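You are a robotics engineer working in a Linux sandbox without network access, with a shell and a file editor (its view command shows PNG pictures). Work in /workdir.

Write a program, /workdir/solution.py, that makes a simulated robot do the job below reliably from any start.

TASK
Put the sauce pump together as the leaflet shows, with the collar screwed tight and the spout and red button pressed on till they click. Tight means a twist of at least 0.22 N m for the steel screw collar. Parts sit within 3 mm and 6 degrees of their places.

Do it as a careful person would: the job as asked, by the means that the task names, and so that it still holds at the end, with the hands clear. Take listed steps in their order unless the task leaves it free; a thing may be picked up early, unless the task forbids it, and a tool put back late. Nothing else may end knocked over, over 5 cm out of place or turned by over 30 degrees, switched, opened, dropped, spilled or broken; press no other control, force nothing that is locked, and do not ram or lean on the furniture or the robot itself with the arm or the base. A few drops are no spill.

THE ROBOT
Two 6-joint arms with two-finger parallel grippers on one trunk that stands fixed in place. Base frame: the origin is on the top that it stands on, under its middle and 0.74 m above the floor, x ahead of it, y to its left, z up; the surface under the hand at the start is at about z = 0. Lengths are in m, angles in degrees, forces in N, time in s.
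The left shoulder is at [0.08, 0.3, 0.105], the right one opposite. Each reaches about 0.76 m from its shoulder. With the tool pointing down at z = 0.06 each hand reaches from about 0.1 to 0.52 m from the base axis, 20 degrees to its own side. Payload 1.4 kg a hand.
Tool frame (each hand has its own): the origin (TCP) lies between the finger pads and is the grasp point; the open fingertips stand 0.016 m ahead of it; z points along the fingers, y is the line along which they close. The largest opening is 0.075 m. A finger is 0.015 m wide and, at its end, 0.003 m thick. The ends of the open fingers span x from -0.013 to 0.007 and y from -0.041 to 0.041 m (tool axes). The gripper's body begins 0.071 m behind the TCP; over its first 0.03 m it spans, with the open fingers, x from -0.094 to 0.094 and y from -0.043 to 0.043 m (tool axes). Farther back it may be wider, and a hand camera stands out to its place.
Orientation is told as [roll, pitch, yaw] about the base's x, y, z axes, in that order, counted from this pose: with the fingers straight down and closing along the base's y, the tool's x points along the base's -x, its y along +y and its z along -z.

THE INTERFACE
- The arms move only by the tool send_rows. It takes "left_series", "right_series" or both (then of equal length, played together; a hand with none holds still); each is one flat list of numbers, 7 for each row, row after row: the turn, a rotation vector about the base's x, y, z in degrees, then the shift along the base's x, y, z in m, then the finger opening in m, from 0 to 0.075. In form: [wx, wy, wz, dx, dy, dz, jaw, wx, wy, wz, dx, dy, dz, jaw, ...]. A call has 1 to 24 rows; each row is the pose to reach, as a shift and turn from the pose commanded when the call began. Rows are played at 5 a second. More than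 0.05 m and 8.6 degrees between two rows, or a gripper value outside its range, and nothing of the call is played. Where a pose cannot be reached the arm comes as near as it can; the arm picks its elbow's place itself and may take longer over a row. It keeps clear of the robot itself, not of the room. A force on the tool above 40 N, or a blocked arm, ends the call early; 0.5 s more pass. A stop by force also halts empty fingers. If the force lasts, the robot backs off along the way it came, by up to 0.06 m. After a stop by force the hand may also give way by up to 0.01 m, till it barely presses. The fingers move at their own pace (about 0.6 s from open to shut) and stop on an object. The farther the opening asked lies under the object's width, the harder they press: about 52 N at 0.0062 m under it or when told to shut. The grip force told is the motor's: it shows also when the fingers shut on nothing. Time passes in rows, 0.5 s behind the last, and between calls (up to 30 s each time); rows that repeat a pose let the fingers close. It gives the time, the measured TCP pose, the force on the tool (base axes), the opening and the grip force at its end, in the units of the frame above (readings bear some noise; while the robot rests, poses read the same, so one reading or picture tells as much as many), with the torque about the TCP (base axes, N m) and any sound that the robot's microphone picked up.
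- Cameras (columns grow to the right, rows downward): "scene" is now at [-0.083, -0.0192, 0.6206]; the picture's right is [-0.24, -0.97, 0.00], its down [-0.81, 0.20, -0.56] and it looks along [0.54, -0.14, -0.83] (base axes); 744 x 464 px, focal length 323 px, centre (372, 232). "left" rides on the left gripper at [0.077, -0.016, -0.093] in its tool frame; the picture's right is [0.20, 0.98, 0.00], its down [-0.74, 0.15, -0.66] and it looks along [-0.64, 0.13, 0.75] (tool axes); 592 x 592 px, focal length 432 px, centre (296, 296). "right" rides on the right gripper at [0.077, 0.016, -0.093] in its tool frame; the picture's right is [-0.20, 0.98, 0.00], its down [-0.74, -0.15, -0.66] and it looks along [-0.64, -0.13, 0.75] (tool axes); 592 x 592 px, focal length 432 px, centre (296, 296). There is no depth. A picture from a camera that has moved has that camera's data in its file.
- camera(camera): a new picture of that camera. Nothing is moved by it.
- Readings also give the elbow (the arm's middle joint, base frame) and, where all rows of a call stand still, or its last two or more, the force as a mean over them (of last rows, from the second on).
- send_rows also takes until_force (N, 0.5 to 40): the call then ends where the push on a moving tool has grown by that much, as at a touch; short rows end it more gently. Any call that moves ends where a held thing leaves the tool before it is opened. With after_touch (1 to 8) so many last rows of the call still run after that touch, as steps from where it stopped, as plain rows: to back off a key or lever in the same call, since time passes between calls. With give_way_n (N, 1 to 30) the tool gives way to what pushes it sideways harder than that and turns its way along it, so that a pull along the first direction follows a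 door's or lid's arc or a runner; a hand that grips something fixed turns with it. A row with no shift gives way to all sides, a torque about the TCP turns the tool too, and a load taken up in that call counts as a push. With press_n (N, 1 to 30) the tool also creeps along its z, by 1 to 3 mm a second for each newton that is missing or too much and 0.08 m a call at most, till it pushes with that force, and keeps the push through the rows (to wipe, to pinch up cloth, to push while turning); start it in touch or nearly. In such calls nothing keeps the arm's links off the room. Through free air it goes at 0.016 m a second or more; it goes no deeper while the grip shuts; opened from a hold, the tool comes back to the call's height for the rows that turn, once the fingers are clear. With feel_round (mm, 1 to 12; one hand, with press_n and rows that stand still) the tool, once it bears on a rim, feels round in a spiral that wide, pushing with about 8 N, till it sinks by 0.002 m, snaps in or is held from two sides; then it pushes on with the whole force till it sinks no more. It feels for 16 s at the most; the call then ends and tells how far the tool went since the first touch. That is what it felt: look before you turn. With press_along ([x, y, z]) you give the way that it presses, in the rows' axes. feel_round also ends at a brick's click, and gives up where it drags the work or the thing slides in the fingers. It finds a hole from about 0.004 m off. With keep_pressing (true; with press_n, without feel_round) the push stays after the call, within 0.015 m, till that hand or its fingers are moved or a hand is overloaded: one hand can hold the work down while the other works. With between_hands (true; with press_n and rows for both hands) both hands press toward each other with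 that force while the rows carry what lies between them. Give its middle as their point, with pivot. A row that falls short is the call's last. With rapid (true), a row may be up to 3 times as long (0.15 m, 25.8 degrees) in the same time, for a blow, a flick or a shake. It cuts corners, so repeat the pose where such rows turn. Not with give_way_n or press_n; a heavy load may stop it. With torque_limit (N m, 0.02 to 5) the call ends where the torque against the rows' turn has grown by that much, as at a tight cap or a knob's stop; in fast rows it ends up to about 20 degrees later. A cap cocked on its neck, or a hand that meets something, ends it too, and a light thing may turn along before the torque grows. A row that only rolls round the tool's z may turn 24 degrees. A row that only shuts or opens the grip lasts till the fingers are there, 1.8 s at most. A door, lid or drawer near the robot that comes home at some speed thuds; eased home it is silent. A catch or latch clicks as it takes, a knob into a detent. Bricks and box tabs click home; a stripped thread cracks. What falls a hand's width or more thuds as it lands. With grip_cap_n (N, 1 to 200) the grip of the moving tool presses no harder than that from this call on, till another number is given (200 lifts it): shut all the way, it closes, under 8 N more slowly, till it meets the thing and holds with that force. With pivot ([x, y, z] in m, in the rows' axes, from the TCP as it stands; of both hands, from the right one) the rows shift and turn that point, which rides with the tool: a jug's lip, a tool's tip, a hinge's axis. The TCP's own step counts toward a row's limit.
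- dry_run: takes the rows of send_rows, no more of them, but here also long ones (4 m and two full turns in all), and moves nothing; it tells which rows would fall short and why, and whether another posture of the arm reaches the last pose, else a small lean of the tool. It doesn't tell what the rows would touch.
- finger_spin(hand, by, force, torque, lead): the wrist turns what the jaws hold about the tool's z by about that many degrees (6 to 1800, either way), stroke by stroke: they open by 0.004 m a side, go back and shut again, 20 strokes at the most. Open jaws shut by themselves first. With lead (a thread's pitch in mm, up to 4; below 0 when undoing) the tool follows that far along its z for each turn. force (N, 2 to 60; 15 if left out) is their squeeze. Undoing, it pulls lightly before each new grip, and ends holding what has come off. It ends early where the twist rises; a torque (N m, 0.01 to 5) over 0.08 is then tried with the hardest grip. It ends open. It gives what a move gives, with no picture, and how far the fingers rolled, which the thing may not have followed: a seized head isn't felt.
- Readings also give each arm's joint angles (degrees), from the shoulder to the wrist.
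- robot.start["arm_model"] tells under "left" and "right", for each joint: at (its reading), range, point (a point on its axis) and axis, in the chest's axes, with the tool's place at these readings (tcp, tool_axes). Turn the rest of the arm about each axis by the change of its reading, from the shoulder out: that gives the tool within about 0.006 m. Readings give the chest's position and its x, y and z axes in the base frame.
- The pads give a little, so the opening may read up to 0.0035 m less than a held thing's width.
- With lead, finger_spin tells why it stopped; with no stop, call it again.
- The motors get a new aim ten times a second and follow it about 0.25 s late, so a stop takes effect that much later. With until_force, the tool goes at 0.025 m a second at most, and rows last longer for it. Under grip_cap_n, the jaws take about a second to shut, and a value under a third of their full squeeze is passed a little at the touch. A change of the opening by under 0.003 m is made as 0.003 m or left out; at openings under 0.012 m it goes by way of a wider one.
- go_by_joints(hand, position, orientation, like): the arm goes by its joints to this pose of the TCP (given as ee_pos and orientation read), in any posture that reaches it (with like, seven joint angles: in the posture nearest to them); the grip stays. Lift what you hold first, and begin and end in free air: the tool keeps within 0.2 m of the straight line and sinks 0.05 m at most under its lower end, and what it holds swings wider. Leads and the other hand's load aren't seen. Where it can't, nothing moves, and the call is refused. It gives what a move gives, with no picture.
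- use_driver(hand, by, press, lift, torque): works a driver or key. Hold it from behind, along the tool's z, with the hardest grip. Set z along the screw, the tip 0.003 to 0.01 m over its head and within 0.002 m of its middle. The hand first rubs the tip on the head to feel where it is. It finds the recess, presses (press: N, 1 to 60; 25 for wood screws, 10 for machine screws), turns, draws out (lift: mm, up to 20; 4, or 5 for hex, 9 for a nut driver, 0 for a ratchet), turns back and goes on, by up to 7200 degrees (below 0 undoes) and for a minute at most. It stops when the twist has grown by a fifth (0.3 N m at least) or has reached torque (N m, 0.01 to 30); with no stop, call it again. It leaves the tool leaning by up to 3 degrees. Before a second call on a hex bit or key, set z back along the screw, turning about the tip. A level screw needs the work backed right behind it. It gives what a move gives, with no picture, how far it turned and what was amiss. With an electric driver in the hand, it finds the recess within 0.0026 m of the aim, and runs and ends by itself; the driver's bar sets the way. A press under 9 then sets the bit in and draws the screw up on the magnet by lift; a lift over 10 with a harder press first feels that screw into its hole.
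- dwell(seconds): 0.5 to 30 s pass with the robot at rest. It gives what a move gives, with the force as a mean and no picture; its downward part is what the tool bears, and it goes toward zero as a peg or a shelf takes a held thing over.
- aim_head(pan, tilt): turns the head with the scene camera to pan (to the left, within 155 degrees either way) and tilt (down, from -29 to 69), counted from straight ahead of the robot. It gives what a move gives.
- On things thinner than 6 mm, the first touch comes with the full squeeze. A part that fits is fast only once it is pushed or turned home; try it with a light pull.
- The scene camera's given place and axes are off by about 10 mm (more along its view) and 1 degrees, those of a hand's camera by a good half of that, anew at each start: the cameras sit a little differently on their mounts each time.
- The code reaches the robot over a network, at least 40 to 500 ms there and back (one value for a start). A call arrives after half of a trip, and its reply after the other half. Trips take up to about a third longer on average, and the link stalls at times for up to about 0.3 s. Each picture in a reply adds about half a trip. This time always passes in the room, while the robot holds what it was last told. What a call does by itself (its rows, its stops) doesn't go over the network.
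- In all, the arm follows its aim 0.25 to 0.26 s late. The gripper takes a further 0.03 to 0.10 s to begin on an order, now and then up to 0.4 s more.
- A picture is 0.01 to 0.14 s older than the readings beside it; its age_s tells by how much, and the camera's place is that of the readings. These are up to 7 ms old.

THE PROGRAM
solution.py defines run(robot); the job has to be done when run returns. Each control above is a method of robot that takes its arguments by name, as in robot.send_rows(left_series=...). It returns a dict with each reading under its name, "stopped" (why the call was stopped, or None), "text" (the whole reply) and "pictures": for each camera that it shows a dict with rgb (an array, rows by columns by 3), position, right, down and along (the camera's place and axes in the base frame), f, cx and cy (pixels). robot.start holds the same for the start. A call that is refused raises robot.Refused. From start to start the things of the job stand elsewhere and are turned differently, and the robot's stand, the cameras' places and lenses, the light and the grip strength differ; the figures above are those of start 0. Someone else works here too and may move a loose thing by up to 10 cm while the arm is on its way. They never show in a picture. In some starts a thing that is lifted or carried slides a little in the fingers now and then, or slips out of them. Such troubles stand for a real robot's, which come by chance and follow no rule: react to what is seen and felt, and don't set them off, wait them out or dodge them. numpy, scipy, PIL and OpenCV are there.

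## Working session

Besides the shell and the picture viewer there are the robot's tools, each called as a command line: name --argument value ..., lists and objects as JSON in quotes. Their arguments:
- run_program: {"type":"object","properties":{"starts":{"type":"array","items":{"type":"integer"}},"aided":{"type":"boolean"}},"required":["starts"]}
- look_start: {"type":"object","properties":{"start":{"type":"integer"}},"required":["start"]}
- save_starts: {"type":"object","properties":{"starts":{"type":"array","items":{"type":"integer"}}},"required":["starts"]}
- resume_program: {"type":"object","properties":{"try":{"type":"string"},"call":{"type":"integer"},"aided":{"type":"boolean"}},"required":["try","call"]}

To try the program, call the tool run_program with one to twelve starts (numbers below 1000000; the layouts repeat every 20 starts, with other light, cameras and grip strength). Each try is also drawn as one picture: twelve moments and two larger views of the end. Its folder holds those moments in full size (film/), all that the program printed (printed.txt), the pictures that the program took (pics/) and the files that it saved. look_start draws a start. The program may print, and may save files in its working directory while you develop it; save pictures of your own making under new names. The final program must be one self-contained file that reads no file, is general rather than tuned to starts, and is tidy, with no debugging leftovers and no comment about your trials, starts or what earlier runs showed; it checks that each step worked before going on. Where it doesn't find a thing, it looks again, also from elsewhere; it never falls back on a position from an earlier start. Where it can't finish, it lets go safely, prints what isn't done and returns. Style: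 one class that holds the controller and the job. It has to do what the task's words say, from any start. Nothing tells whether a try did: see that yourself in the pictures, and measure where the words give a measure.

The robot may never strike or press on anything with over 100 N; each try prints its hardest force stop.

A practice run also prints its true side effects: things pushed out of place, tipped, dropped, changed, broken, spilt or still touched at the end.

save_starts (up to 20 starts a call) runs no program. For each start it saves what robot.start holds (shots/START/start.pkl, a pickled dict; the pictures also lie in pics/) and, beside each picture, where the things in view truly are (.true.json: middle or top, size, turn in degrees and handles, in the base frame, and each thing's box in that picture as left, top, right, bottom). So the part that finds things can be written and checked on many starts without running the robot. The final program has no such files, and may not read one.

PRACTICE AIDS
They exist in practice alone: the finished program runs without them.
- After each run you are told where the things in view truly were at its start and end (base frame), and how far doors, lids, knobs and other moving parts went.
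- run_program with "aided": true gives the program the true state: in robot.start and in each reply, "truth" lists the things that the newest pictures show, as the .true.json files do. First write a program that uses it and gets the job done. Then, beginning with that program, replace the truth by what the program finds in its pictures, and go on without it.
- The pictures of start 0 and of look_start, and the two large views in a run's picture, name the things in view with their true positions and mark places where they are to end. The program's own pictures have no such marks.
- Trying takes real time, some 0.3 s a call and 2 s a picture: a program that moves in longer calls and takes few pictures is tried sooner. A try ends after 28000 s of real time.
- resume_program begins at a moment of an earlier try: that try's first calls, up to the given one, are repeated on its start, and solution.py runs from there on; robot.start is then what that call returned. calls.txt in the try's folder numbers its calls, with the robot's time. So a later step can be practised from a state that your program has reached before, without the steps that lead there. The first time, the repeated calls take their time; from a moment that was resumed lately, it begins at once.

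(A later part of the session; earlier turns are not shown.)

```bash
cd /workdir && cat src/c_motion.py src/d_see.py
```

```text
# ------------------------------------------------------------------------------------------ the robot

def stance(hand, swing, reach, height, lean, roll=0):
    """A tool pose told from the arm's foot; swing and roll count towards the other arm."""
    swing, roll = -SIDE[hand] * swing, -SIDE[hand] * roll
    return pose(arm_foot(hand) + spin(Z, swing) @ (reach * X) + height * Z, tool_turn(swing, lean) @ spin(Z, roll))


PARKED, TUCKED = (0, 0.26, 0.35, 53), (0, 0.15, 0.24, 35)
SURVEY = ((25, 0.22, 0.24, 27, 0), (65, 0.24, 0.23, 27, 40), (62, 0.43, 0.25, 38, 0), (45, 0.31, 0.22, 23, -40))
BACK_OFF, LIFT = pose(-0.06 * Z), pose(0.025 * Z)
WORK_PLACE = (0.28, 0)
HOVER = 0.02
NECK = 0.137 * Z
MAST = beads((0, 0, 0.03), (-0.06, 0, 0.5), 10, 0.085)
STIFFNESS = np.radians([80, 80, 80, 10, 10, 10])  # N m for each degree
FRICTION = np.array([0.1, 0.18, 0.18, 0.16, 0.16, 0.12])
LOOKOUTS = ((10, 0.16, 0.2, 12, 0), (-25, 0.22, 0.22, 20, -30), (60, 0.16, 0.2, 12, 30), (10, 0.36, 0.22, 25, 20),
            (40, 0.42, 0.22, 28, -20))
FINDING_ORDER = ("lid", "jar", "button", "piston", "spout", "barrel", "collar", "rest", "spring")
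LANDMARKS = ("board", "leaflet")
SCENE_SPREAD = np.array([0.01, 0.01, 0.015, 1, 1, 1])
ARM_SPREAD = np.array([1, 0.7, 0.7, 5, 1, 3, 0.003, 0.003, 0.003])
PLAY_SPREAD = np.array([0.001, 0.001, 0.001, 0.3, 0.3, 0.3])
DRIFT_SPREAD = np.array([0.5, 0.3, 0.3, 0.4, 0.4, 0.4, 0.002, 0.002, 0.002])
PUMP_SPREAD = np.array([0.003, 0.003, 0, 0, 0, 2])
SEAT_SPREAD = np.array([0.002, 0.002, 0.003, 2, 2, 2])
THREAD, PITCH = 0.0095, 0.003
TIGHT = 0.36  # N m: the twist asked for, with a margin for the joints' friction


class PumpBuilder:
    """Holds what is known of the arms and the things, and does the job."""

    def __init__(self, robot):
        self.robot, self.reading = robot, robot.start
        self.opening = dict.fromkeys(SIDE, OPEN)
        self.first_joints = {hand: self.joints(hand) for hand in SIDE}
        self.trim = {hand: np.zeros(9) for hand in SIDE}  # six joint offsets and a shift of the arm
        self.calibrated = dict(self.trim)  # the trim that suits all postures
        self.told_mount = {hand: inv(self.read_tool(hand)) @ told_pose(robot.start["pictures"][hand]) for hand in SIDE}
        self.mount = {"scene": np.eye(4), **self.told_mount}
        self.aimed = dict(self.first_joints)  # the joint readings that each arm was last sent to
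        self.heading = dict.fromkeys(SIDE, np.zeros(6))  # the way that each joint last turned
        self.things = {}  # name: pose
        self.refuted = {}  # name: poses in which a close look didn't show the thing
        self.built = []  # the names of the parts that are in their places
        self.load = None  # the hand that holds a part, its name, and its pose in the tool frame
        self.label_vote = 0  # how surely the jar's label is on the side where its pose has it
        self.clicks = 0
        self.failures = 0  # at the present part
        self.chance = np.random.default_rng(0)

    # ---- readings and true poses

    def act(self, control, **arguments):
        self.reading = getattr(self.robot, control)(**arguments)
        self.clicks += any(sound in self.reading.get("heard", "") for sound in ("click", "snap"))
        if self.load and self.reading[self.load.hand + "_width"] < 0.6 * self.load.width - 0.001:
            hand, name, self.load = self.load.hand, self.load.name, None
            raise RuntimeError(f"the {name} slipped out of the {hand} hand")
        return self.reading["stopped"] or "out of reach" in self.reading["text"]

    def read_tool(self, hand):
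        turn = Rotation.from_euler("xyz", self.reading[hand + "_orientation"], degrees=True).as_matrix()
        return pose(self.reading[hand + "_ee_pos"], turn @ tool_turn(0, 0))

    def joints(self, hand):
        return inverse(pose(-arm_foot(hand)) @ self.read_tool(hand))

    def shift(self, hand, trim):
        """The shift that goes with an arm's joint offsets, which leave the start place of the tool about as read."""
        first = self.first_joints[hand]
        return trim[..., 6:] + (forward(first)[0] - forward(first + trim[..., :6])[0])[..., :3, 3]

    def arm(self, hand, joints, step=0):
        """The true tool pose and the true places of the joints at these joint readings."""
        trim = self.trim[hand] + step
        shift, (tool, places) = self.shift(hand, trim), forward(joints + trim[..., :6])
        return pose(arm_foot(hand) + shift) @ tool, arm_foot(hand) + places + shift[..., None, :] * [[0], [0.5], [1], [1]]

    def tool(self, hand):
        return self.arm(hand, self.joints(hand))[0]

    def solve(self, hand, tool):
        """The joint readings at which the tool truly has this pose."""
        return inverse(pose(-arm_foot(hand) - self.shift(hand, self.trim[hand])) @ tool) - self.trim[hand][:6]

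    # ---- moves

    def play(self, hand, joints, touching=False, **options):
        """Go through these joint readings, one for each row. Tells whether the robot stopped early.

        In free air the rows count from where the tool has got to, which makes up for the arm's sag; in touch they
        count from its last aim. Friction holds each joint back by a little, so one that turns round is given that more.
        """
        if np.isnan(joints).any():
            raise RuntimeError(f"the {hand} hand can't reach that far")
        joints = np.clip(joints, JOINT_LOW, JOINT_HIGH)
        joints = joint_way([self.aimed[hand] if touching else self.joints(hand), *joints, joints[-1]], 0.036)[1:]
        for first in range(0, len(joints), 24):
            start = self.aimed[hand] if touching or first else self.joints(hand)
            aims, before = np.array(joints[first:first + 24]), self.heading[hand]
            self.aimed[hand] = aims[-1].copy()
            for aim, change in zip(aims, np.diff([start, *aims], axis=0)):
                self.heading[hand] = np.where(np.abs(change) > 0.08, np.sign(change), self.heading[hand])
                aim += (self.heading[hand] - before) * FRICTION
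            now, aims = forward(start)[0], forward(aims)[0]
            rows = np.c_[vector_of(aims @ inv(now)), (aims - now)[:, :3, 3], np.full(len(aims), self.opening[hand])]
            if self.act("send_rows", **{hand + "_series": rows.ravel().tolist()}, **options):
                self.heading[hand], self.aimed[hand] = np.zeros(6), self.joints(hand)
                self.tell(hand, 'STOPPED')  # dev
                return True
        return False

    def line(self, hand, tools, step, turn=7):
        """Joint readings, a step and a turn apart at the most, that take the tool along straight lines through these poses."""
        way = [tools[0]]
        for goal in tools[1:]:
            count = 1 + int(max(norm((goal - way[-1])[:3, 3]) / step, norm(vector_of(goal @ inv(way[-1]))) / turn))
            way.extend(between(way[-1], goal, np.arange(1, count + 1) / count))
        return self.solve(hand, np.array(way[1:]))

    def glide(self, hand, goal, step=0.025):
        """Move the tool in a straight line through free air."""
        return self.play(hand, self.line(hand, [self.tool(hand), goal], step))

    def press(self, hand, joints, point, force=0, **options):
        """Go through these joint readings in touch, with one of the tool's points bearing straight down.

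        The joints are springs, so each one's aim is set beyond its place by its share of the force.
        """
        places = carry(self.arm(hand, joints[:, None] + np.eye(7)[:, 1:] / 1000)[0], point)
        levers = np.degrees(places[:, :1, 2] - places[:, 1:, 2]) * 1000
        return self.play(hand, joints + levers * force / STIFFNESS, True, **options)

    def relax(self, hand, weight=0):
        """Stop pushing, or stop bearing a weight, where the hand has got to."""
        self.press(hand, self.joints(hand)[None].repeat(2, 0), np.zeros(3), weight)

    def settle(self, hand, goal, point=(0, 0, 0), within=0.0009):
        """Bring the tool to a pose, and go on correcting till one of its points is near enough. Tells how far off it ends."""
        for _ in range(7):
            self.glide(hand, goal, 0.006)
            miss = norm(carry(goal - self.tool(hand), point) * (1, 1, 0.5))
            if miss < within:
                break
        return miss


    # ---- seeing

    def look(self, camera):
        view = new_view(camera, self.robot.camera(camera=camera)["pictures"][camera])
        view.joints = {hand: self.joints(hand) for hand in SIDE}
        view.openings = {hand: self.reading[hand + "_width"] for hand in SIDE}
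        view.play = np.zeros(6)
        view.n = getattr(self.robot, 'n', 0)  # dev
        self.cover(view)
        return view

    def eye(self, view, steps):
        """The true pose of a view's camera, with trial steps of the calibration and of this view alone."""
        still = np.zeros(6)
        if view.camera == "scene":
            return view.told @ nudged(self.mount["scene"], steps.get("scene", still))
        tool = self.arm(view.camera, view.joints[view.camera], steps.get(view.camera, 0))[0]
        return nudged(tool, view.play + steps.get(id(view), still)) @ self.mount[view.camera]

    def cover(self, view):
        """Mark where the arms are in the way."""
        view.cover[:] = 9
        back = inv(self.eye(view, {}))
        for hand in SIDE:
            tool, places = self.arm(hand, view.joints[hand])
            for finger in carry(back @ tool, finger_corners(view.openings[hand]).reshape(-1, 3)).reshape(2, -1, 4, 3):
                for corners in np.concatenate([finger[:-1], finger[1:]], 1):
                    cover_hull(view, corners, 3 if hand == view.camera else 4)
            if hand == view.camera:
                view.cover[-100:] = 0
            else:
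                for frame, beads_here in ((tool, body_beads(hand)), (np.eye(4), link_beads(places))):
                    cover_beads(view, carry(back @ frame, beads_here[:, :3]), np.minimum(beads_here[:, 3] + 0.003, 0.043))

    def moved(self, steps):
        """The things' poses after these steps. What is loose stays on its ground, what is built goes with the pump."""
        frames = dict(self.things)
        for name in frames.keys() & steps.keys():
            frames[name] = nudged(frames[name], steps[name], middle(name))
            if name not in self.built:
                frames[name] = laid(name, frames[name], lowest(name, self.things[name]))
        if "pump" in steps:
            shift = nudged(self.things["jar"], steps["pump"], NECK) @ inv(self.things["jar"])
            frames.update({name: shift @ frames[name] for name in self.built})
        return frames

    def regripped(self, steps):
        """The held part's pose in the tool frame after these steps."""
        return nudged(self.load.grip, steps.get(self.load.name, np.zeros(6)), inv(self.load.grip)[:3, 3])

    def seen(self, view, steps=None):
        """The poses of all things in the frame of a view's camera."""
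        steps = steps or {}
        frames = self.moved(steps)
        if self.load:
            hand = self.load.hand
            frames[self.load.name] = self.arm(hand, view.joints[hand], steps.get(hand, 0))[0] @ self.regripped(steps)
        back = inv(self.eye(view, steps))
        return {name: back @ frame for name, frame in frames.items()}

    def freedom(self, name, shift=0.01):
        """How far a thing's pose may be off, in place and turn."""
        if self.load and name == self.load.name:
            return np.array([0.004, 0.001, 0.004, 1.5, 4, 1.5]) * ((1, 1, 1, 4, 1, 4) if name == "spout" else 1)
        if name in self.built:
            return np.array([0.0003, 0.0003, 0.0005, 0.3, 0.3, 0.3]) * (name != "jar")
        tip = 10 * (2 < slant(self.things[name]) < 80)
        return np.array([shift, shift, 0, tip, tip, 10])

    def estimate(self, views, names, reaches, more, start):
        """The steps that fit the named things, and any more unknowns, to the views."""
        spreads = {**{name: self.freedom(name) for name in names}, **more}
        return adjust(lambda trial: [(view, self.seen(view, trial)) for view in views], spreads, names, reaches, start)

    def fit(self, views, names, reaches, more=None, starts=({},)):
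        """Fit from each of the starts, and take over the result that the views bear out best."""
        results = [self.estimate(views, names, reaches, more or {}, start) for start in starts]
        steps = max(results, key=lambda result: self.shows(views, names, result)[0] if len(results) > 1 else 0)
        self.things = self.moved(steps)
        self.mount["scene"] = nudged(self.mount["scene"], steps.get("scene", np.zeros(6)))
        self.trim = {hand: self.trim[hand] + steps.get(hand, 0) for hand in SIDE}
        if self.load:
            self.load.grip = self.regripped(steps)
        for view in views:
            view.play = view.play + steps.get(id(view), 0)

    def shows(self, views, names, steps=None):
        """The share of these things' outlines that the views bear out, and the number of points looked at."""
        shares, counts = np.array([support(view, self.seen(view, steps), name) for view in views for name in names]).T
        return shares @ counts / max(counts.sum(), 1), counts.sum()

    def likely_places(self, name, view, count):
        """Where on and round the board a view has unexplained edges with a thing's colour."""
        places = np.array(list(product(np.arange(-0.25, 0.25, 0.005), np.arange(-0.5, 0.5, 0.005), [BOARD_TOP])))
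        places = carry(self.things["board"], places) + middle(name)
        points = carry(inv(self.eye(view, {})), places)
        shown = in_sight(view, points) & (places[:, 0] > 0.08) & (np.abs(places[:, 1]) < 0.56)
        if shown.any():
            scale = zoom(view, pose(np.median(points[shown], 0)))
            free = unexplained(view, self.seen(view)) + np.float32(0.15)
            busy = ramp(norm(np.dstack(slopes(tone(view) - blur(tone(view), 4))), axis=2), 3, 9)
            cue = blur(busy * free, 4 * scale) * suits(view, name, scale) * free
            width = {"jar": 35, "lid": 25, "barrel": 14}.get(name, 9)
            score = sample(blur(cue, width * scale), pixels(view, points)[None])[0] * shown
            for _ in range(count):
                if score.max() > 0.02:
                    yield places[score.argmax()]
                    score *= norm(places - places[score.argmax()], axis=1) > 0.025 + size(name) / 3

    def guesses(self, name, view, near):
        """Poses in which a thing may rest, near a place or wherever a view suggests, the likeliest first."""
        step = 0.0015 + 0.043 * size(name)
        shifts, best = pose(square(step, 12 if name in ("barrel", "piston") else 8)), {}
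        seen, eye = self.seen(view), self.eye(view, {})
        count = {"collar": 16, "jar": 3, "lid": 3, "button": 3}.get(name, 7)
        for index, place in enumerate(self.likely_places(name, view, count) if near is None else [near]):
            for attitude in attitudes(name, self.things["board"], place, np.degrees(2 * step / size(name))):
                centre, ray = carry(attitude, middle(name)), place - eye[:3, 3]
                base = pose(place + ray * (centre - place)[2] / ray[2] - centre) @ attitude
                score = evidence(view, {**seen, name: inv(eye) @ base}, name, inv(eye) @ shifts @ base, 640 * step)
                kind = index, lowest(name, attitude) > 0.006, slant(attitude) // 12, slant(attitude) > 80 and bearing(attitude[:3, 2]) // 120
                if score.max() > best.get(kind, (-np.inf,))[0]:
                    best[kind] = score.max(), shifts[score.argmax()] @ base
        ranked = sorted(best.values(), key=lambda guess: -guess[0])
        return (frame for _, frame in ranked if can_rest(name, frame, self.things)
                and not any(same_place(name, frame, wrong, 3) for wrong in self.refuted.get(name, ())))

    def find(self, name, views, near=None):
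        """Search the first view for a thing and check the guesses in all views. Tells whether it was found."""
        self.things.pop(name, None)
        results = []
        for guess in islice(self.guesses(name, views[0], near), 8):
            self.things[name] = guess
            self.fit(views, [name], (12, 8, 4, 3))
            share, count = self.shows(views, [name])
            frame = self.things.pop(name)
            if can_rest(name, frame, self.things):
                results.append((count * (share - 0.35) * (1.1 if slant(frame) < 1 else 1), share, frame))
        weight, share, frame = max(results, key=lambda result: result[0], default=(0, 0, None))
        self.note = (round(weight), round(float(share), 2))  # dev
        self.say('find', name, self.note)  # dev
        if share > 0.45 and weight > 6:
            self.things[name] = frame
            if name == "jar":
                self.label_vote = 0
                self.read_label(views)
        return name in self.things

    def read_label(self, views):
        """Turn the jar's pose round if these and earlier views have its label on the other side."""
        patch = np.array(list(product(np.linspace(-0.03, 0.03, 9), [-0.0505], np.linspace(0.05, 0.07, 5))))
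        vote = self.label_vote
        for view, side in product(views, (1, -1)):
            seen, points = self.seen(view), patch * (1, side, 1)
            facing = max(-side * unit(inv(seen["jar"])[:3, 3] - points[22])[1] - 0.1, 0)
            red = sample(colours(view)["red"], pixels(view, carry(seen["jar"], points))[None])[0]
            vote += side * facing * ((red - 0.2) * unhidden(view, seen, "jar", points)).mean()
        if vote < 0:
            self.things["jar"] = self.things["jar"] @ turned(Z, 180)
        self.label_vote = abs(vote)

    def find_board(self, view):
        """The board, whose known size also corrects the scene camera, and the leaflet behind it."""
        green = cv2.morphologyEx(np.uint8(colours(view)["green"] > 0.5), cv2.MORPH_OPEN, disc(2))
        _, labels, stats, _ = cv2.connectedComponentsWithStats(green)
        areas = stats[:, cv2.CC_STAT_AREA] * (np.arange(len(stats)) > 0)
        spots = np.argwhere(np.isin(labels, np.flatnonzero(areas > max(areas.max() / 10, 500))))[:, ::-1]
        if not len(spots):
            return False
        centre, _, angle = cv2.minAreaRect(on_level(view, view.told, spots, BOARD_TOP)[:, :2].astype(np.float32))
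        self.things["board"] = pose((*centre, 0), spin(Z, wrapped(angle, 90)))
        self.fit([view], ["board"], (20, 12, 6, 4), {"scene": SCENE_SPREAD})
        seen, back, trials = self.seen(view), inv(self.eye(view, {})), []
        for side, yaw in product((-0.2, 0, 0.2), range(-12, 13, 3)):
            base = pose(self.things["board"][:3, 3] + (0.18, side, 0), spin(Z, yaw))
            frames = pose(square(0.006, 17)) @ base
            score = evidence(view, {**seen, "leaflet": back @ base}, "leaflet", back @ frames, 4)
            trials.append((score.max(), frames[score.argmax()]))
        self.things["leaflet"] = max(trials, key=lambda trial: trial[0])[1]
        self.fit([view], ["board", "leaflet"], (10, 6, 4), {"scene": SCENE_SPREAD})
        return self.shows([view], ["board"])[0] > 0.4

    def search(self, views, names, spreads, blurred_by, count=500):
        """Search at random, ever more finely, for the steps under which the views show the named things."""
        spread = np.concatenate(list(spreads.values()))
        cuts = np.cumsum([len(values) for values in spreads.values()])[:-1]
        best = np.zeros((1, len(spread)))
        for width, softness in ((1, 1), (0.5, 0.75), (0.3, 0.55), (0.15, 0.35), (0.08, 0.2)):
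            trials = np.vstack([best, self.chance.choice(best, count) + width * self.chance.normal(size=(count, len(spread)))])
            steps, score = dict(zip(spreads, np.split(trials * spread, cuts, 1))), -(trials ** 2).sum(1) / 4
            for view in views:
                stacks = {name: np.broadcast_to(frames, (len(trials), 4, 4)) for name, frames in self.seen(view, steps).items()}
                seen = {name: frames[0] for name, frames in stacks.items()}
                score += sum(evidence(view, seen, name, stacks[name], softness * blurred_by) * (1 + 2 * (name in LANDMARKS))
                             for name in names)
            best = trials[np.argsort(-score)[:15]]
        return dict(zip(spreads, np.split(best[0] * spread, cuts)))

    def rough_trim(self, views):
        """Search for an arm's joint offsets: steps under which its views show the known things, or None."""
        hand, names = views[0].camera, list(self.things)
        spread = ARM_SPREAD + np.r_[1, np.zeros(5), 0.01, 0.01, 0]
        spreads = {hand: spread} | dict.fromkeys(names, np.zeros(6)) | {id(view): PLAY_SPREAD for view in views}
        for _ in range(4):
            steps = self.estimate(views, names, (16, 12, 8, 5, 4), spreads, self.search(views, names, {hand: spread}, 14, 1500))
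            self.note += [round(min(self.shows([view], names, steps)[0] for view in views), 2)]  # dev
            if min(self.shows([view], names, steps)[0] for view in views) > 0.4:
                return {key: step for key, step in steps.items() if key not in names}
        return None

    def register(self, view):
        """Correct what is known of a hand's pose, for the posture that it has now, by the things in its view."""
        names, spreads = [name for name in self.things if name != "spring"], {view.camera: DRIFT_SPREAD}
        things, starts = self.things, ({}, self.search([view], names, spreads, 6))
        self.fit([view], names, (10, 7, 5, 3), {name: self.freedom(name) / 10 for name in names} | spreads, starts)
        self.things = things

    def find_pump(self, views, shift, turn):
        """Search the first view for the pump, which may have been shifted and turned by about so much."""
        spreads = {"pump": np.array([shift, shift, 0, 0, 0, turn])}
        starts = {}, *(self.search(views[:1], self.built, spreads, 8 + 200 * shift, 2000) for _ in range(3))
        self.fit(views, self.built, (12, 8, 5, 3), spreads, starts)

    def fit_pump(self, views, names, more=None):
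        """Fit the pump, the named parts and the hands' poses to close views. Tells how well the pump shows in them."""
        spreads = {view.camera: DRIFT_SPREAD / 2 for view in views} | dict.fromkeys(LANDMARKS, PLAY_SPREAD)
        self.fit(views, [*names, *self.built, *LANDMARKS], (6, 4, 3, 3, 2), spreads | {"pump": PUMP_SPREAD} | (more or {}))
        return self.shows(views, self.built)[0]

    def review(self, views):
        """Find anew what the views don't show in its known place; the first is searched. Tells whether a thing moved."""
        before = dict(self.things)
        if self.built and self.missed(views[0], self.built):
            self.find_pump(views, 0.055, 20)
        for name in FINDING_ORDER:
            if name in before and name not in self.built and self.missed(views[0], [name]) and not self.find(name, views):
                self.things[name] = before[name]
        if "ball" in self.things.keys() - set(self.built) and norm((before["ball"] - before["rest"])[:2, 3]) < 0.008:
            self.things["ball"] = self.things["rest"] @ inv(before["rest"]) @ before["ball"]
        return not all(same_place(name, before[name], self.things[name]) for name in before)

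    def missed(self, view, names):
        """Whether a view should show these things, and doesn't."""
        slack = {view.camera: SCENE_SPREAD / 20} if view.camera == "scene" else {}
        share, count = self.shows([view], names, self.estimate([view], names, (4, 4), slack, {}))
        return count > 12 and share < 0.35

    def calibrate(self, scene, views):
        """Fit both arms' joint offsets, the scene camera and the known things to all these views at once."""
        start = {}
        self.note = []  # dev
        for hand in SIDE:
            start.update(self.rough_trim([view for view in views if view.camera == hand]) or {})
            if hand not in start:
                return False
        spreads = {name: self.freedom(name, 0.05) for name in self.things} | {id(view): PLAY_SPREAD for view in views}
        spreads |= {"scene": SCENE_SPREAD, "left": ARM_SPREAD, "right": ARM_SPREAD}
        self.fit([scene, *views], list(self.things), (8, 6, 4, 3, 3), spreads, [start])
        self.calibrated = dict(self.trim)
        for view in (scene, *views):
            self.cover(view)
        return True
```

```bash
cd /workdir && cat src/e_plan.py src/f_job.py
```

```text
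    # ---- planning

    def hand_beads(self, hand, opening, spare=()):
        """Spheres that wrap a hand and its load, in the tool frame."""
        points = [finger_points(opening)]
        if self.load and self.load.hand == hand and self.load.name not in spare:
            points.append(carry(self.load.grip, np.vstack(skin(self.load.name))))
        return np.vstack([at_height(np.vstack(points), 0), body_beads(hand)])

    def arm_beads(self, hand, joints, rigid):
        """Centres and radii of the spheres that wrap an arm beyond its shoulder, at each of these joint readings."""
        tools, places = self.arm(hand, joints)
        centres = np.concatenate([carry(tools, rigid[:, :3]), link_beads(places)[..., 7:, :3]], -2)
        return centres, np.r_[rigid[:, 3], LINK_RADII[7:]]

    def gaps(self, hand, joints, opening, spare=(), other=None):
        """At each of these joint readings, the least gap to the floor, to the things and the room, and to the robot.

        other holds the joint readings of the other arm, which is taken as parked without them.
        """
        rigid = self.hand_beads(hand, opening, spare)
        centres, radii = self.arm_beads(hand, joints, rigid)
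        floor = (centres[..., 2] - radii - floor_under(self.things["board"], centres, -0.005)).min(1)
        gap = (np.minimum(0.66 - centres[..., 0], 0.56 - centres[..., 1]) - radii).min(1)
        for name in self.things.keys() - {"board", *spare}:
            local = carry(inv(self.things[name]), centres)
            near = (norm(local - middle(name), axis=-1) < size(name) + 0.09).any(0)
            gap = np.minimum(gap, (distance(name, local[:, near], name == "jar") - radii[near]).min(1, initial=9))
        idle, few = OTHER[hand], thinned(radii)
        other = self.solve(idle, stance(idle, *PARKED)) if other is None else other
        points, sizes = self.arm_beads(idle, other, self.hand_beads(idle, OPEN))
        trunk = beads(arm_foot(idle), arm_foot(idle) + 0.2 * Z, 7, 0.082)
        robot = np.vstack([MAST, trunk, np.c_[points, sizes + 0.055][thinned(sizes)]])
        apart = (cdist(centres[:, few].reshape(-1, 3), robot[:, :3]) - robot[:, 3]).min(1)
        apart = (apart.reshape(len(centres), -1) - radii[few]).min(1)
        own = [own_gap(rigid[thinned(rigid[:, 3])], *posture) for posture in (forward(joints), self.arm(hand, joints))]
        return np.array([floor, gap, np.min([apart, *own], 0)])

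    def ease(self, hand, tools, opening, spare=(), other=None):
        """How easily the hand takes each of a stack of tool poses, from 0 for not at all to 1."""
        joints = self.solve(hand, tools)
        ease = ramp(joint_room(joints), 1, 16)
        if ease.any():
            floor, *gaps = self.gaps(hand, joints[ease > 0], opening, spare, other)
            ease[ease > 0] = np.minimum(ease[ease > 0], ramp(np.min(gaps, 0), 0.001, 0.014) * (floor > 0))
        return ease * (1 - np.nan_to_num(np.abs(joints[..., 4:]).sum(-1)) / 1500)

    def route(self, hand, goal):
        """Joint readings by way of which the arm gets to a tool pose clear of everything, or None."""
        ends = np.array([self.joints(hand), self.solve(hand, goal)])
        if joint_room(ends[1]) < 0:
            return None
        best = np.inf, None
        for posture, shares in product((PARKED, TUCKED), sorted(product((0, 0.2, 0.5, 1), repeat=2), key=sum)):
            rise = (self.solve(hand, stance(hand, *posture)) - ends) * (0, 1, 1, 1, 1, 0)
            stops = [*(ends + rise * np.array(shares)[:, None]), ends[1]]
            way = joint_way([ends[0], *stops], 0.012)
            places = forward(way)[0][:, :3, 3]
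            gaps = self.gaps(hand, way, self.opening[hand], other=self.joints(OTHER[hand]))
            need = np.minimum(gaps[:, :1] + 0.15 * norm(places - places[0], axis=1),
                              np.maximum(gaps[:, -1:], 0) + 0.15 * norm(places - places[-1], axis=1))
            lack = (np.minimum(need - 0.002, [[0.03], [0.03], [0.015]]) - gaps).max()
            if lack <= 0:
                return stops
            if lack < best[0] and (gaps > np.minimum(need - 0.01, [[0.012], [0.012], [0]])).all():
                best = lack, stops
        return best[1]

    def seats(self, name):
        """The poses that a part may have on the jar, at the height of the jar's foot."""
        return self.things["jar"] @ turned(Z, np.arange(0, 360, PERIOD.get(name, 10)))

    def seat_ease(self, hand, name, seats, held):
        """How easily the hand brings a part, held like this, down into each of these seats."""
        heights = np.stack(np.broadcast_arrays(entry(name) + HOVER, release_height(name, held)), -1)
        tools = seats[..., None, :, :] @ pose(heights[..., None] * Z) @ held[..., None, :, :]
        return self.ease(hand, tools, gape(name), (name, *self.built[1:])).min(-1) * ~by_nozzle(held)

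    def seating(self, hand, name):
        """How easily the hand seats a part, for each of its holds."""
        grid, liking = holds(name)
        seats = self.seats(name)[:, None, None] if name in PERIOD else self.things["jar"]
        return self.seat_ease(hand, name, seats, grid).max(0) * liking

    def handling(self, hand, name, frame, wish):
        """How easily the hand takes a part from this pose, or sets it down there, for each hold that is wished for."""
        tools, spare = frame @ holds(name)[0], (name, "rest") if name == "ball" else (name,)
        ease = np.minimum(wish, ramp(np.abs(tools[..., 2, 1]), 0.75, 0.1) * (tools[..., 2, 2] < -0.2))
        for step in (tools, tools @ BACK_OFF, LIFT @ tools):
            ease[ease > 0] = np.minimum(ease[ease > 0], self.ease(hand, step[ease > 0], gape(name), spare))
        return ease * (1 - 0.3 * ramp(norm(frame[:3, 3] - arm_foot(hand)), 0.35, 0.65))

    def grasps(self, name, frame, wishes):
        """The ways to take a part from this pose: hand, pose and the merit of each hold, given each hand's wishes."""
        return [(hand, start, self.handling(hand, name, start, wishes[hand])) for hand, start in product(SIDE, alike(name, frame))]

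    def best_grasp(self, name, grasps, worth=1, stopover=None):
        """The best hold among these ways to take a part. After failures, chance has a say in it."""
        hand, start, merits = max(grasps, key=lambda grasp: grasp[2].max())
        luck = 1 - min(0.15 * self.failures, 0.6) * self.chance.random(merits.shape)
        best = np.unravel_index((merits * luck).argmax(), merits.shape)
        return SimpleNamespace(merit=merits[best] * worth, hand=hand, start=start, hold=holds(name)[0][best], stopover=stopover)

    def stopovers(self, name, near):
        """Poses in which a part may be set down on free parts of the board, the best places first."""
        board = self.things["board"]
        places = carry(board, square(0.01, 32))
        places = places[floor_under(board, places, 0.065 if name == "jar" else 0.045) > 0]
        others = np.vstack([carry(frame, np.vstack(skin(other))) for other, frame in self.things.items()
                            if other not in (name, "board")])
        room = cdist(places[:, :2], others[:, :2]).min(1) - {"jar": 0.07, "lid": 0.075}.get(name, 0.025)
        score = np.minimum(room, 0.02 if name == "jar" else 0.07) * 2 - norm(places[:, :2] - near, axis=1)
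        for _ in range(6):
            place = places[score.argmax()]
            score[norm(places - place, axis=1) < 0.06] = -9
            for attitude in attitudes(name, board, place, 30):
                frame = pose(place - carry(attitude, middle(name)) * (1, 1, 0)) @ attitude
                level = slant(frame) < 1 or slant(frame) > 80
                if level and min(distance(name, carry(inv(frame), others))) > 0.008:
                    yield frame

    def access(self, jar):
        """How little the pump, standing in this pose, would keep the hands from the parts: 1 at best."""
        things, merits = self.things, []
        for name in things.keys() & PARTS.keys() - {"jar"}:
            self.things = {other: things[other] for other in (name, *LANDMARKS)}
            self.things |= {other: jar @ pose(PARTS[other].seat * Z) for other in list(PARTS)[:list(PARTS).index(name)]}
            merits.append(self.best_grasp(name, self.grasps(name, things[name], dict.fromkeys(SIDE, holds(name)[1]))).merit)
        self.things = things
        return np.prod(0.3 + 0.7 * ramp(np.array(merits), 0, 0.5))

    def plan(self, name):
        """The best way to take a part: for its seat, or else for a stopover from which it can be taken for its seat."""
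        frame, best = self.things[name], SimpleNamespace(merit=0)
        if name != "jar":
            seating = {hand: self.seating(hand, name) for hand in SIDE}
            best = self.best_grasp(name, self.grasps(name, frame, seating))
        if best.merit < 0.5 and name != "ball":
            taking = self.grasps(name, frame, dict.fromkeys(SIDE, holds(name)[1]))
            limit = min(0.5, 0.69 * self.best_grasp(name, taking).merit)
            for stopover in self.stopovers(name, WORK_PLACE if name == "jar" else (0.32, np.clip(frame[1, 3], -0.2, 0.2))):
                if best.merit >= limit:
                    break
                there = [(hand, start, self.handling(hand, name, stopover, merits)) for hand, start, merits in taking]
                option = self.best_grasp(name, there, 0.7, stopover)
                if option.merit > best.merit and name == "jar":
                    option.merit *= self.access(stopover)
                elif option.merit > best.merit:
                    option.merit = min(option.merit, self.best_grasp(name, self.grasps(name, stopover, seating), 0.7).merit)
                best = max(best, option, key=lambda way: way.merit)
        if best.merit <= 0:
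            raise RuntimeError(f"no hand can get at the {name}")
        return best

    # ---- skills

    def travel(self, hand, goal):
        """Bring the tool to a pose through free air."""
        self.trim[hand] = self.calibrated[hand]
        stops = self.route(hand, goal)
        if stops is None: self.goal = goal; self.mark('noway')  # dev
        if stops is None or self.play(hand, stops):
            raise RuntimeError(f"the {hand} hand finds no free way")

    def park(self, *hands):
        """Bring these hands out of the way, in whichever order is free."""
        away = [hand for hand in hands if norm((self.tool(hand) - stance(hand, *PARKED))[:3, 3]) > 0.02]
        for hand in sorted(away, key=lambda hand: self.route(hand, stance(hand, *PARKED)) is None):
            self.travel(hand, stance(hand, *PARKED))

    def withdraw(self, hand):
        """Take the open hand away from what lies between its fingers."""
        up, back = np.array([[0.025, 0, 0.05], [0.035, 0.06, 0]])[..., None] * Z
        goals = pose(up) @ self.tool(hand) @ pose(-back)
        ease = self.ease(hand, goals, self.opening[hand], other=self.joints(OTHER[hand]))
        if ease.any():
            self.glide(hand, goals[np.minimum(ease, 0.6).argmax()], 0.012)

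    def grip(self, hand, opening):
        """Open or shut the fingers where they are. Tells how far apart they end."""
        self.opening[hand] = opening
        self.act("send_rows", **{hand + "_series": [0, 0, 0, 0, 0, 0, opening] * 2})
        return self.reading[hand + "_width"]

    def raise_arms(self):
        """Lift both hands straight up from the table, park them, and point the head at the work place."""
        for hand in SIDE:
            place = self.tool(hand)[:3, 3]
            rising = pose(place + np.linspace(0.02, 0.11, 5)[:, None] * Z, tool_turn(0, [1, 4, 10, 16, 22]))
            self.play(hand, np.minimum(self.solve(hand, rising), JOINT_HIGH - 2))
            self.play(hand, [self.solve(hand, stance(hand, *PARKED))])
        self.act("aim_head", pan=0, tilt=55)

    def survey(self):
        """Calibrate the arms and cameras by views from well above the table, and find the things."""
        views = []
        for hand in SIDE:
            self.mount[hand] = find_mount(self.look(hand), self.told_mount[hand], self.reading[hand + "_width"])[0]
            for swing, *numbers in SURVEY:
                self.play(hand, [self.solve(hand, stance(hand, swing - 3 * self.failures, *numbers))])
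                views.append(self.look(hand))
            self.play(hand, [self.solve(hand, stance(hand, *PARKED))])
        scene = self.look("scene")
        if not (self.find_board(scene) and self.find("lid", [scene]) and self.find("jar", [scene]) and self.calibrate(scene, views)):
            self.things = {}
            raise RuntimeError("the work place isn't as expected")
        for name in FINDING_ORDER:
            self.find(name, [scene, *views])
        for name in FINDING_ORDER:
            if name not in self.things and not any(self.find(name, [view, scene]) for view in views):
                self.seek(name)
        if "rest" in self.things:
            self.things["ball"] = pose(0.01 * Z) @ self.things["rest"]
        self.snap([scene, views[0], views[3]], 'survey')  # dev
        self.mark('survey')  # dev

    def seek(self, name):
        """Look for a thing from one place after another. Tells whether it was found."""
        self.park(*SIDE)
        scene = self.look("scene")
        if self.find(name, [scene]):
            return True
        for hand in SIDE:
            for numbers in (*LOOKOUTS, *SURVEY):
                if self.route(hand, stance(hand, *numbers)) is not None:
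                    self.travel(hand, stance(hand, *numbers))
                    view = self.look(hand)
                    self.register(view)
                    if self.find(name, [view, scene]):
                        return True
            self.park(hand)
        self.refuted.pop(name, None)
        return False

    def confirm(self, name, hand):
        """Measure a part's pose with the hand close to it. Tells whether the part and all else are as planned for."""
        view, scene, planned = self.look(hand), self.look("scene"), self.things[name]
        if self.review([scene]):
            return False
        self.register(view)
        starts = {}, self.search([view], [name], {name: self.freedom(name) / 3}, 3)
        self.fit([view], [name], (8, 5, 3, 3), {hand: DRIFT_SPREAD / 4}, starts)
        fitted = self.things[name]
        self.say('seen', round(self.shows([view], [name])[0], 2), (fitted - planned)[:3, 3] * 1000, (self.trim[hand] - self.calibrated[hand]) * np.r_[[1] * 6, [1000] * 3])  # dev
        self.snap([view], 'take_' + name)  # dev
        if self.shows([view], [name])[0] < 0.6:
            if not self.find(name, [view, scene], carry(planned, middle(name))):
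                self.refuted.setdefault(name, []).append(planned)
                self.find(name, [scene, view])
            if name not in self.things or not same_place(name, fitted, self.things[name]):
                return False
            self.things[name] = fitted
        return same_place(name, planned, fitted, 2.5)
```

```bash
cd /workdir && cat src/g_parts.py src/h_job.py
```

```text
    def take(self, name):
        """Pick a part up. Tells the stopover at which to set it down again, or None if it can go to its seat."""
        for _ in range(5):
            if name not in self.things and not self.seek(name):
                raise RuntimeError(f"the {name} can't be found")
            plan = self.plan(name)
            hand, self.things[name] = plan.hand, plan.start
            self.say('take', name, hand, round(plan.merit, 2), 'lean', round(180 - slant(plan.hold)), plan.stopover is not None and plan.stopover[:2, 3] * 100)  # dev
            self.park(OTHER[hand])
            self.opening[hand] = gape(name)
            self.travel(hand, plan.start @ plan.hold @ BACK_OFF)
            if self.confirm(name, hand):
                break
        else:
            raise RuntimeError(f"the {name} doesn't show clearly")
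        goal = self.things[name] @ plan.hold
        self.glide(hand, goal @ pose(-0.008 * Z), 0.015)
        width = self.grip(hand, 0) if self.settle(hand, goal, within=0.0012) < 0.004 else 1
        self.tell(hand, 'shut')  # dev
        if abs(width + 0.0015 - span(name, plan.hold)) > 0.004:
            self.grip(hand, gape(name))
            self.withdraw(hand)
            raise RuntimeError(f"the {hand} hand missed the {name}")
        grip = inv(self.tool(hand)) @ self.things.pop(name)
        grip[1, 3] -= carry(grip, plan.hold[:3, 3])[1]
        self.load = SimpleNamespace(hand=hand, name=name, width=width, grip=grip)
        self.glide(hand, LIFT @ self.tool(hand), 0.012)
        return plan.stopover

    def let_go(self, frame):
        """Open the hand, which leaves its part in this pose, and take it away."""
        hand, name, self.load = self.load.hand, self.load.name, None
        self.things[name] = frame
        self.grip(hand, gape(name))
        self.withdraw(hand)

    def set_down(self, frame):
        """Carry the held part to a pose on the board and leave it there."""
        hand, goal = self.load.hand, frame @ inv(self.load.grip)
        self.travel(hand, LIFT @ goal)
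        self.glide(hand, pose(0.006 * Z) @ goal, 0.01)
        self.glide(hand, pose(-0.002 * Z) @ goal, 0.003)
        self.tell(hand, 'down')  # dev
        self.relax(hand, max(-self.reading[hand + "_contact_force"][2], 0))
        self.tell(hand, 'relaxed')  # dev
        self.let_go(frame)

    def watch(self, hand, spot, other):
        """Have the idle hand look at a spot from the side, clear of the other arm at these joint readings."""
        azimuth, lean, far = np.array(list(product(np.arange(-120, 130, 10), (30, 40, 50), (0.24, 0.27, 0.3, 0.34)))).T
        turns = tool_turn(azimuth, lean)
        tools = pose(spot, turns) @ pose(-carry(self.mount[hand], far[:, None] * unit((0, -0.25, 1))))
        across = np.abs(np.sin(np.radians(azimuth - bearing(self.arm(OTHER[hand], other[0])[0][:3, 2]))))
        ease = np.minimum.reduce([self.ease(hand, tools @ pose(0.015 * Z), OPEN, other=joints) for joints in other])
        merit = ease * (0.3 + across) * (0.6 - far) * (1 - np.abs(lean - 40) / 200)
        self.opening[hand] = OPEN
        for best in np.argsort(-merit)[:min(20, np.count_nonzero(merit))]:
            if self.route(hand, tools[best]) is not None:
                self.say('watch', hand, np.round(ease[best], 2), azimuth[best], lean[best], far[best], across[best].round(2))  # dev
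                return self.travel(hand, tools[best])

    def bring(self):
        """Carry the held part over the pump, with the idle hand looking on."""
        hand, name, held = self.load.hand, self.load.name, inv(self.load.grip)
        for _ in range(3):
            seats = self.seats(name)
            ease = self.seat_ease(hand, name, seats, held)
            if not ease.any():
                raise RuntimeError(f"the {hand} hand can't bring the {name} to its seat")
            heights = np.array([entry(name) + HOVER, release_height(name, held)])
            tools = seats[:, None] @ pose(heights[:, None] * Z) @ held
            tools = tools[(ease * (1 - np.nan_to_num(np.abs(self.solve(hand, tools[:, 0])[:, 4:]).sum(-1)) / 500)).argmax()]
            self.park(OTHER[hand])
            self.travel(hand, tools[0])
            self.watch(OTHER[hand], carry(self.things["jar"], (entry(name) + 0.01) * Z), self.solve(hand, tools))
            jar = self.things["jar"]
            self.review([self.look("scene")])
            if same_place("jar", jar, self.things["jar"], 2):
                break

    def held(self):
        """The pose of the held part on the jar."""
        return inv(self.things["jar"]) @ self.tool(self.load.hand) @ self.load.grip

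    def aim(self, height, shift=np.zeros(3), tip=np.zeros(3)):
        """The tool pose that holds the part over its base, with its foot at this height on the jar."""
        name, jar = self.load.name, self.things["jar"]
        mouth = carry(inv(jar) @ self.things[PARTS[name].base], 2 * middle(PARTS[name].base))
        yaw = bearing(self.held()[:3, 0])
        yaw -= wrapped(yaw, PERIOD[name]) if name in PERIOD else 0
        upright = pose((*mouth[:2], height), spin(Z, yaw))
        return jar @ nudged(upright, np.r_[shift, tip], HOLLOW.get(name, 0) * Z) @ inv(self.load.grip)

    def sight(self, first):
        """Fit the held part, the pump and both hands' poses to a picture from each hand."""
        name, views = self.load.name, [self.look(self.load.hand), self.look(OTHER[self.load.hand])]
        before = self.load.grip, self.things['jar'], self.tool(self.load.hand)  # dev
        if first:
            for view in views:
                self.register(view)
            starts = {}, *(self.search(views, [name], {name: self.freedom(name)}, 3) for _ in range(2))
            self.fit(views, [name], (10, 7, 5, 3), {}, starts)
        share = self.fit_pump(views, [name])
        self.say('sight', 'grip', (self.load.grip - before[0])[:3, 3] * 1000, vector_of(self.load.grip @ inv(before[0])), 'jar', (self.things['jar'] - before[1])[:2, 3] * 1000, 'tool', (self.tool(self.load.hand) - before[2])[:3, 3] * 1000, np.array([[100 * self.shows([v], n)[0] for v in views] for n in ([name], [PARTS[name].base], self.built)]).ravel().astype(int), 'at', self.held()[:3, 3] * 1000)  # dev
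        self.snap(views, 'sight_' + name)  # dev
        if share < 0.4 or first and name != "ball" and self.shows(views, [name])[0] < 0.3:
            raise RuntimeError(f"the {name} doesn't show over the pump")

    def steer(self, *aim):
        """Bring the held part to an aim over its base, by looking and correcting."""
        hand = self.load.hand
        for count in range(4):
            self.sight(count == 0)
            goal = self.aim(*aim)
            miss = ((goal - self.tool(hand)) @ self.load.grip)[:3, 3]
            if norm(miss[:2]) < 0.0008 and abs(miss[2]) < 0.002:
                break
            self.settle(hand, goal, self.load.grip[:3, 3])

    def lower(self, aims, step, force=0):
        """Take the held part through these aims, in touch. Tells the height that its foot gets to."""
        hand = self.load.hand
        self.press(hand, self.line(hand, [self.tool(hand), *(self.aim(*aim) for aim in aims)], step), self.load.grip[:3, 3], force)
        self.tell(hand, 'lower ' + str(self.held()[:3, 3] * 1000) + str(self.held()[:2, 2] * 57.3))  # dev
        return self.held()[2, 3]

    def insert(self):
        """Start the held part into or onto its base: tipped so that one edge leads, then pushed across and set upright."""
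        hand, name = self.load.hand, self.load.name
        top, touch = entry(name), entry(name) - HOLLOW.get(name, 0)
        angle, rise = (4, 0.007) if name == "lid" else (7, 0.004)
        for turn in (0, 110, 220, 330):
            side = spin(Z, turn) @ unit((inv(self.things["jar"]) @ self.tool(hand))[:3, 2] * (-1, -1, 0))
            side = np.sign(side) * (1, 1, 0) if name == "lid" else side
            shift, tip = 0.0025 * side * (-1 if PARTS[name].base in ("piston", "spout") else 1), angle * unit(np.cross(Z, side))
            self.steer(top + rise, -shift, tip)
            dip = (touch - 0.003, -shift, tip), (touch - 0.005, shift, tip), (touch - 0.007, shift), (touch - 0.01,)
            if self.lower([(touch + rise, -shift, tip), *dip], 0.002) < touch - (0.0035 if name == "button" else 0.0055):
                return
            self.glide(hand, self.aim(top + 0.01), 0.01)
        raise RuntimeError(f"the {name} won't go into its place")

    def push_home(self):
        """Press the held part down ever harder till it clicks."""
        hand, name, clicks = self.load.hand, self.load.name, self.clicks
        joints, point = self.solve(hand, self.aim(PARTS[name].seat)[None]), self.load.grip[:3, 3]
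        for force in (6, 12, 16, 20, 25, 30, 35):
            self.press(hand, joints.repeat(3, 0), point, force)
            self.tell(hand, f'push {force} {self.held()[:3, 3] * 1000}')  # dev
            if self.clicks > clicks:
                break
        self.relax(hand)
        if self.clicks == clicks:
            raise RuntimeError(f"the {name} doesn't click")

    def inspect(self, name):
        """Look from both hands at a part that has just been let go, and count it as loose if it isn't in its place."""
        views = [self.look(hand) for hand in SIDE]
        self.fit_pump(views, [], {name: SEAT_SPREAD})
        self.read_label(views)
        (share, count), frame = self.shows(views, [name]), inv(self.things["jar"]) @ self.things[name]
        self.say('inspect', name, round(share, 2), count, frame[:3, 3] * 1000, slant(frame).round(1), 'label', round(self.label_vote, 2))  # dev
        self.snap(views, 'inspect_' + name)  # dev
        missing = count > 30 and share < 0.3
        astray = share > 0.5 and (abs(frame[2, 3] - PARTS[name].seat) > 0.0028 or slant(frame) > (2.5 if name == "lid" else 6))
        if missing or astray:
            self.built.remove(name)
            if missing:
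                del self.things[name]
            raise RuntimeError(f"the {name} isn't in its place")

    def sink(self, depth):
        """Lower the held part till its foot is at this height; where it catches, try again a little to each side."""
        for side in (0 * X, X, -X, Y, -Y):
            height = self.lower([(self.held()[2, 3], 0.002 * side), (depth, 0.002 * side)], 0.004)
            if height < depth + 0.005:
                return
            self.lower([(height + 0.006,)], 0.005)
        raise RuntimeError(f"the {self.load.name} is stuck above its place")

    def seat(self):
        """Put the held part, which hangs over the pump, into its place and let it go."""
        hand, name = self.load.hand, self.load.name
        height = PARTS[name].seat + THREAD * (name == "collar")
        depth = max(height - 0.0015, release_height(name, inv(self.load.grip)) * (name in ("ball", *SLENDER)))
        if name == "ball":
            self.steer(depth + 0.005)
        else:
            self.insert()
        if name == "collar":
            self.steer(entry("ball") + 0.005)
        if name in ("spout", "button"):
            self.push_home()
        else:
            self.sink(depth)
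        held = inv(self.load.grip)
        self.built.append(name)
        self.let_go(self.aim(height) @ self.load.grip)
        if name in ("lid", "barrel", "piston"):
            self.inspect(name)
        if name == "spout":
            self.align(hand, held)

    def align(self, hand, held):
        """See that the seated spout points to the label's side; where it doesn't, take it like this again and turn it."""
        for _ in range(4):
            views, spreads = [self.look(side) for side in SIDE], {"spout": np.r_[np.zeros(5), 4]}
            self.fit(views, ["spout"], (5, 3), spreads, [{}, self.search(views, ["spout"], spreads, 2, 100)])
            self.fit_pump(views, [], {"spout": SEAT_SPREAD / 2})
            spout, point = self.things["spout"], inv(held)[:3, 3]
            miss = bearing((inv(self.things["jar"]) @ spout)[:3, 0])
            self.say('align', round(miss, 1), round(self.shows(views, ['spout'])[0], 2), (inv(self.things['jar']) @ spout)[:3, 3] * 1000)  # dev
            self.snap(views, 'align')  # dev
            if abs(miss) < 3:
                return
            self.glide(hand, spout @ held @ pose(-0.008 * Z), 0.015)
            self.settle(hand, spout @ held)
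            self.grip(hand, 0)
            self.things["spout"] = spout @ turned(Z, -miss)
            self.press(hand, self.line(hand, [spout @ held, self.things["spout"] @ held], 0.005, 2), point)
            self.grip(hand, gape("spout"))
            self.withdraw(hand)
        print("The spout doesn't point straight to the label's side.")

    def stroke(self):
        """The hand that can turn the collar farthest at a time, and its holds along that clockwise stroke."""
        (grid, liking), options = holds("collar"), []
        grid, liking = grid[:, ::3], liking[:, ::3]
        for hand in SIDE:
            tools = pose(self.things["collar"][:3, 3]) @ grid
            ease = np.minimum(*(self.ease(hand, step, OPEN, ("collar",)) for step in (tools, tools @ BACK_OFF)))
            for count in range(4, 13):
                merit = np.min([np.roll(ease, step, 0) for step in range(count)], 0) * liking ** 3 * count
                first, kind = np.unravel_index(merit.argmax(), merit.shape)
                options.append((merit.max(), hand, grid[first - np.arange(count), kind]))
        merit, hand, stroke = max(options, key=lambda option: option[0])
        self.say('stroke', hand, round(merit, 1), len(stroke), round(180 - slant(stroke[0])))  # dev
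        if merit <= 0:
            raise RuntimeError("no hand can turn the collar")
        return hand, stroke

    def twist(self, hand, tools):
        """Turn the gripped collar along these tool poses, row by row once it resists. Tells whether it has come tight.

        Bearing down keeps the jar from turning along, up to a twist that is still safe for the thread.
        """
        point, joints = carry(inv(tools[0]), self.things["collar"][:3, 3]), self.line(hand, tools, 0.005, 4)
        self.press(hand, joints[:1].repeat(2, 0), point, 9)
        self.tell(hand, 'idle')  # dev
        if self.reading[hand + "_wrist_torque"][2] < TIGHT / 2:
            self.press(hand, joints, point, 9, torque_limit=TIGHT / 2)
            self.tell(hand, 'twist')  # dev
        twists = [0, 0]
        for row in joints[norm(joints - self.joints(hand), axis=1).argmin() + 1:]:
            self.press(hand, row[None].repeat(2, 0), point, 12)
            twists.append(self.reading[hand + "_wrist_torque"][2])
            if min(twists[-2:]) > TIGHT:
                break
        if twists[2:]: self.say('steps', np.round(np.array(twists[2:]) * 100))  # dev
        self.relax(hand)
        return min(twists[-2:]) > TIGHT

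    def screw(self):
        """Screw the collar down stroke by stroke till it is tight."""
        hand, stroke = self.stroke()
        self.park(OTHER[hand])
        self.opening[hand], tight = OPEN, False
        self.travel(hand, pose(self.things["collar"][:3, 3]) @ stroke[0] @ BACK_OFF)
        self.register(self.look(hand))
        for _ in range(30):
            view = self.look(hand)
            self.find_pump([view], 0.002, 4)
            self.fit_pump([view], [], dict.fromkeys(self.built, np.zeros(6)) | {"collar": np.r_[0.001 * Z, 0, 0, 0]})
            above = (inv(self.things["jar"]) @ self.things["collar"])[2, 3] - PARTS["collar"].seat
            self.say('screw', round(self.shows([view], self.built)[0], 2), round(self.shows([view], ['collar'])[0], 2), round(above * 1000, 1), self.things['jar'][:2, 3] * 1000, round(bearing(self.things['jar'][:3, 0]), 1))  # dev
            self.snap([view], 'screw')  # dev
            if self.shows([view], ["collar"])[0] < 0.35:
                break
            tools = pose(self.things["collar"][:3, 3]) @ stroke
            self.settle(hand, tools[0], within=0.0012)
            self.grip(hand, 0)
            try:
                tight = self.twist(hand, tools)
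            finally:
                self.grip(hand, OPEN)
            self.things["collar"] = pose(-min(above, PITCH * len(stroke) / 36) * Z) @ self.things["collar"]
            if tight:
                break
            self.play(hand, self.solve(hand, tools[::-1]))
        self.withdraw(hand)
        self.park(hand)
        self.find_pump([self.look("scene")], 0.005, 15)
        if not tight or above > THREAD / 2:
            raise RuntimeError("the collar isn't screwed home")

    def stand_jar(self):
        """See that the jar stands level and well on the board, where both hands can work on it."""
        for count in range(4):
            jar = self.things.get("jar")
            if jar is not None and slant(jar) < 2 and board_edge(self.things["board"], jar[:3, 3])[0] > 0.032 \
                    and (count or self.failures or norm(jar[:2, 3] - WORK_PLACE) < 0.16):
                self.built.append("jar")
                return
            self.set_down(self.take("jar"))
            self.park(*SIDE)
            self.find("jar", [self.look("scene")])
        raise RuntimeError("the jar doesn't stand well")

    def add(self, name):
        """Do what is left of one step of the leaflet."""
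        if not self.things:
            self.survey()
        if name == "jar":
            self.stand_jar()
        for _ in range(4):
            if name not in self.built:
                stopover = None if self.load else self.take(name)
                if stopover is None:
                    self.bring()
                    self.seat()
                else:
                    self.set_down(stopover)
        if name not in self.built:
            raise RuntimeError(f"no hold suits the {name}")
        if name == "collar":
            self.screw()

    def put_aside(self):
        """Set the held part down wherever there is room."""
        hand, name, held = self.load.hand, self.load.name, inv(self.load.grip)
        frames = np.array(list(self.stopovers(name, self.tool(hand)[:2, 3])))
        ease = np.minimum(*(self.ease(hand, frames @ held @ step, gape(name), (name,)) for step in (np.eye(4), BACK_OFF)))
        if ease.any():
            self.set_down(frames[ease.argmax()])

    def recover(self):
        """Get clear after a trouble, and see what has changed."""
        if self.load and self.built and norm(self.held()[:2, 3]) < 0.02:
            self.glide(self.load.hand, self.aim(entry(self.load.name) + HOVER), 0.01)
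        self.park(*SIDE)
        self.review([self.look("scene")])
        if self.load and (self.failures > 1 or self.load.name == "jar"):
            self.put_aside()

    def persist(self, name):
        """Try one step of the leaflet till it is done. Tells whether it is."""
        for self.failures in range(8):
            try:
                if self.failures:
                    self.recover()
                self.add(name)
                self.mark(name)  # dev
                return True
            except (RuntimeError, self.robot.Refused) as trouble:
                print(f"Trouble with the {name}: {trouble}")
                self.say('TROUBLE', name, trouble)  # dev
                self.mark(f'trouble_{self.robot.n}')  # dev
        return False

    def build(self):
        """Do the whole job, and leave the hands empty and clear."""
        self.raise_arms()
        left = list(PARTS)
        while left and self.persist(left[0]):
            left.pop(0)
        try:
            self.recover() if self.load else self.park(*SIDE)
        except (RuntimeError, self.robot.Refused) as trouble:
            print(f"Trouble with getting clear: {trouble}")
        print("Not done: " + ", ".join(left) if left else "The pump is put together.")


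def run(robot):
    PumpBuilder(robot).build()
```

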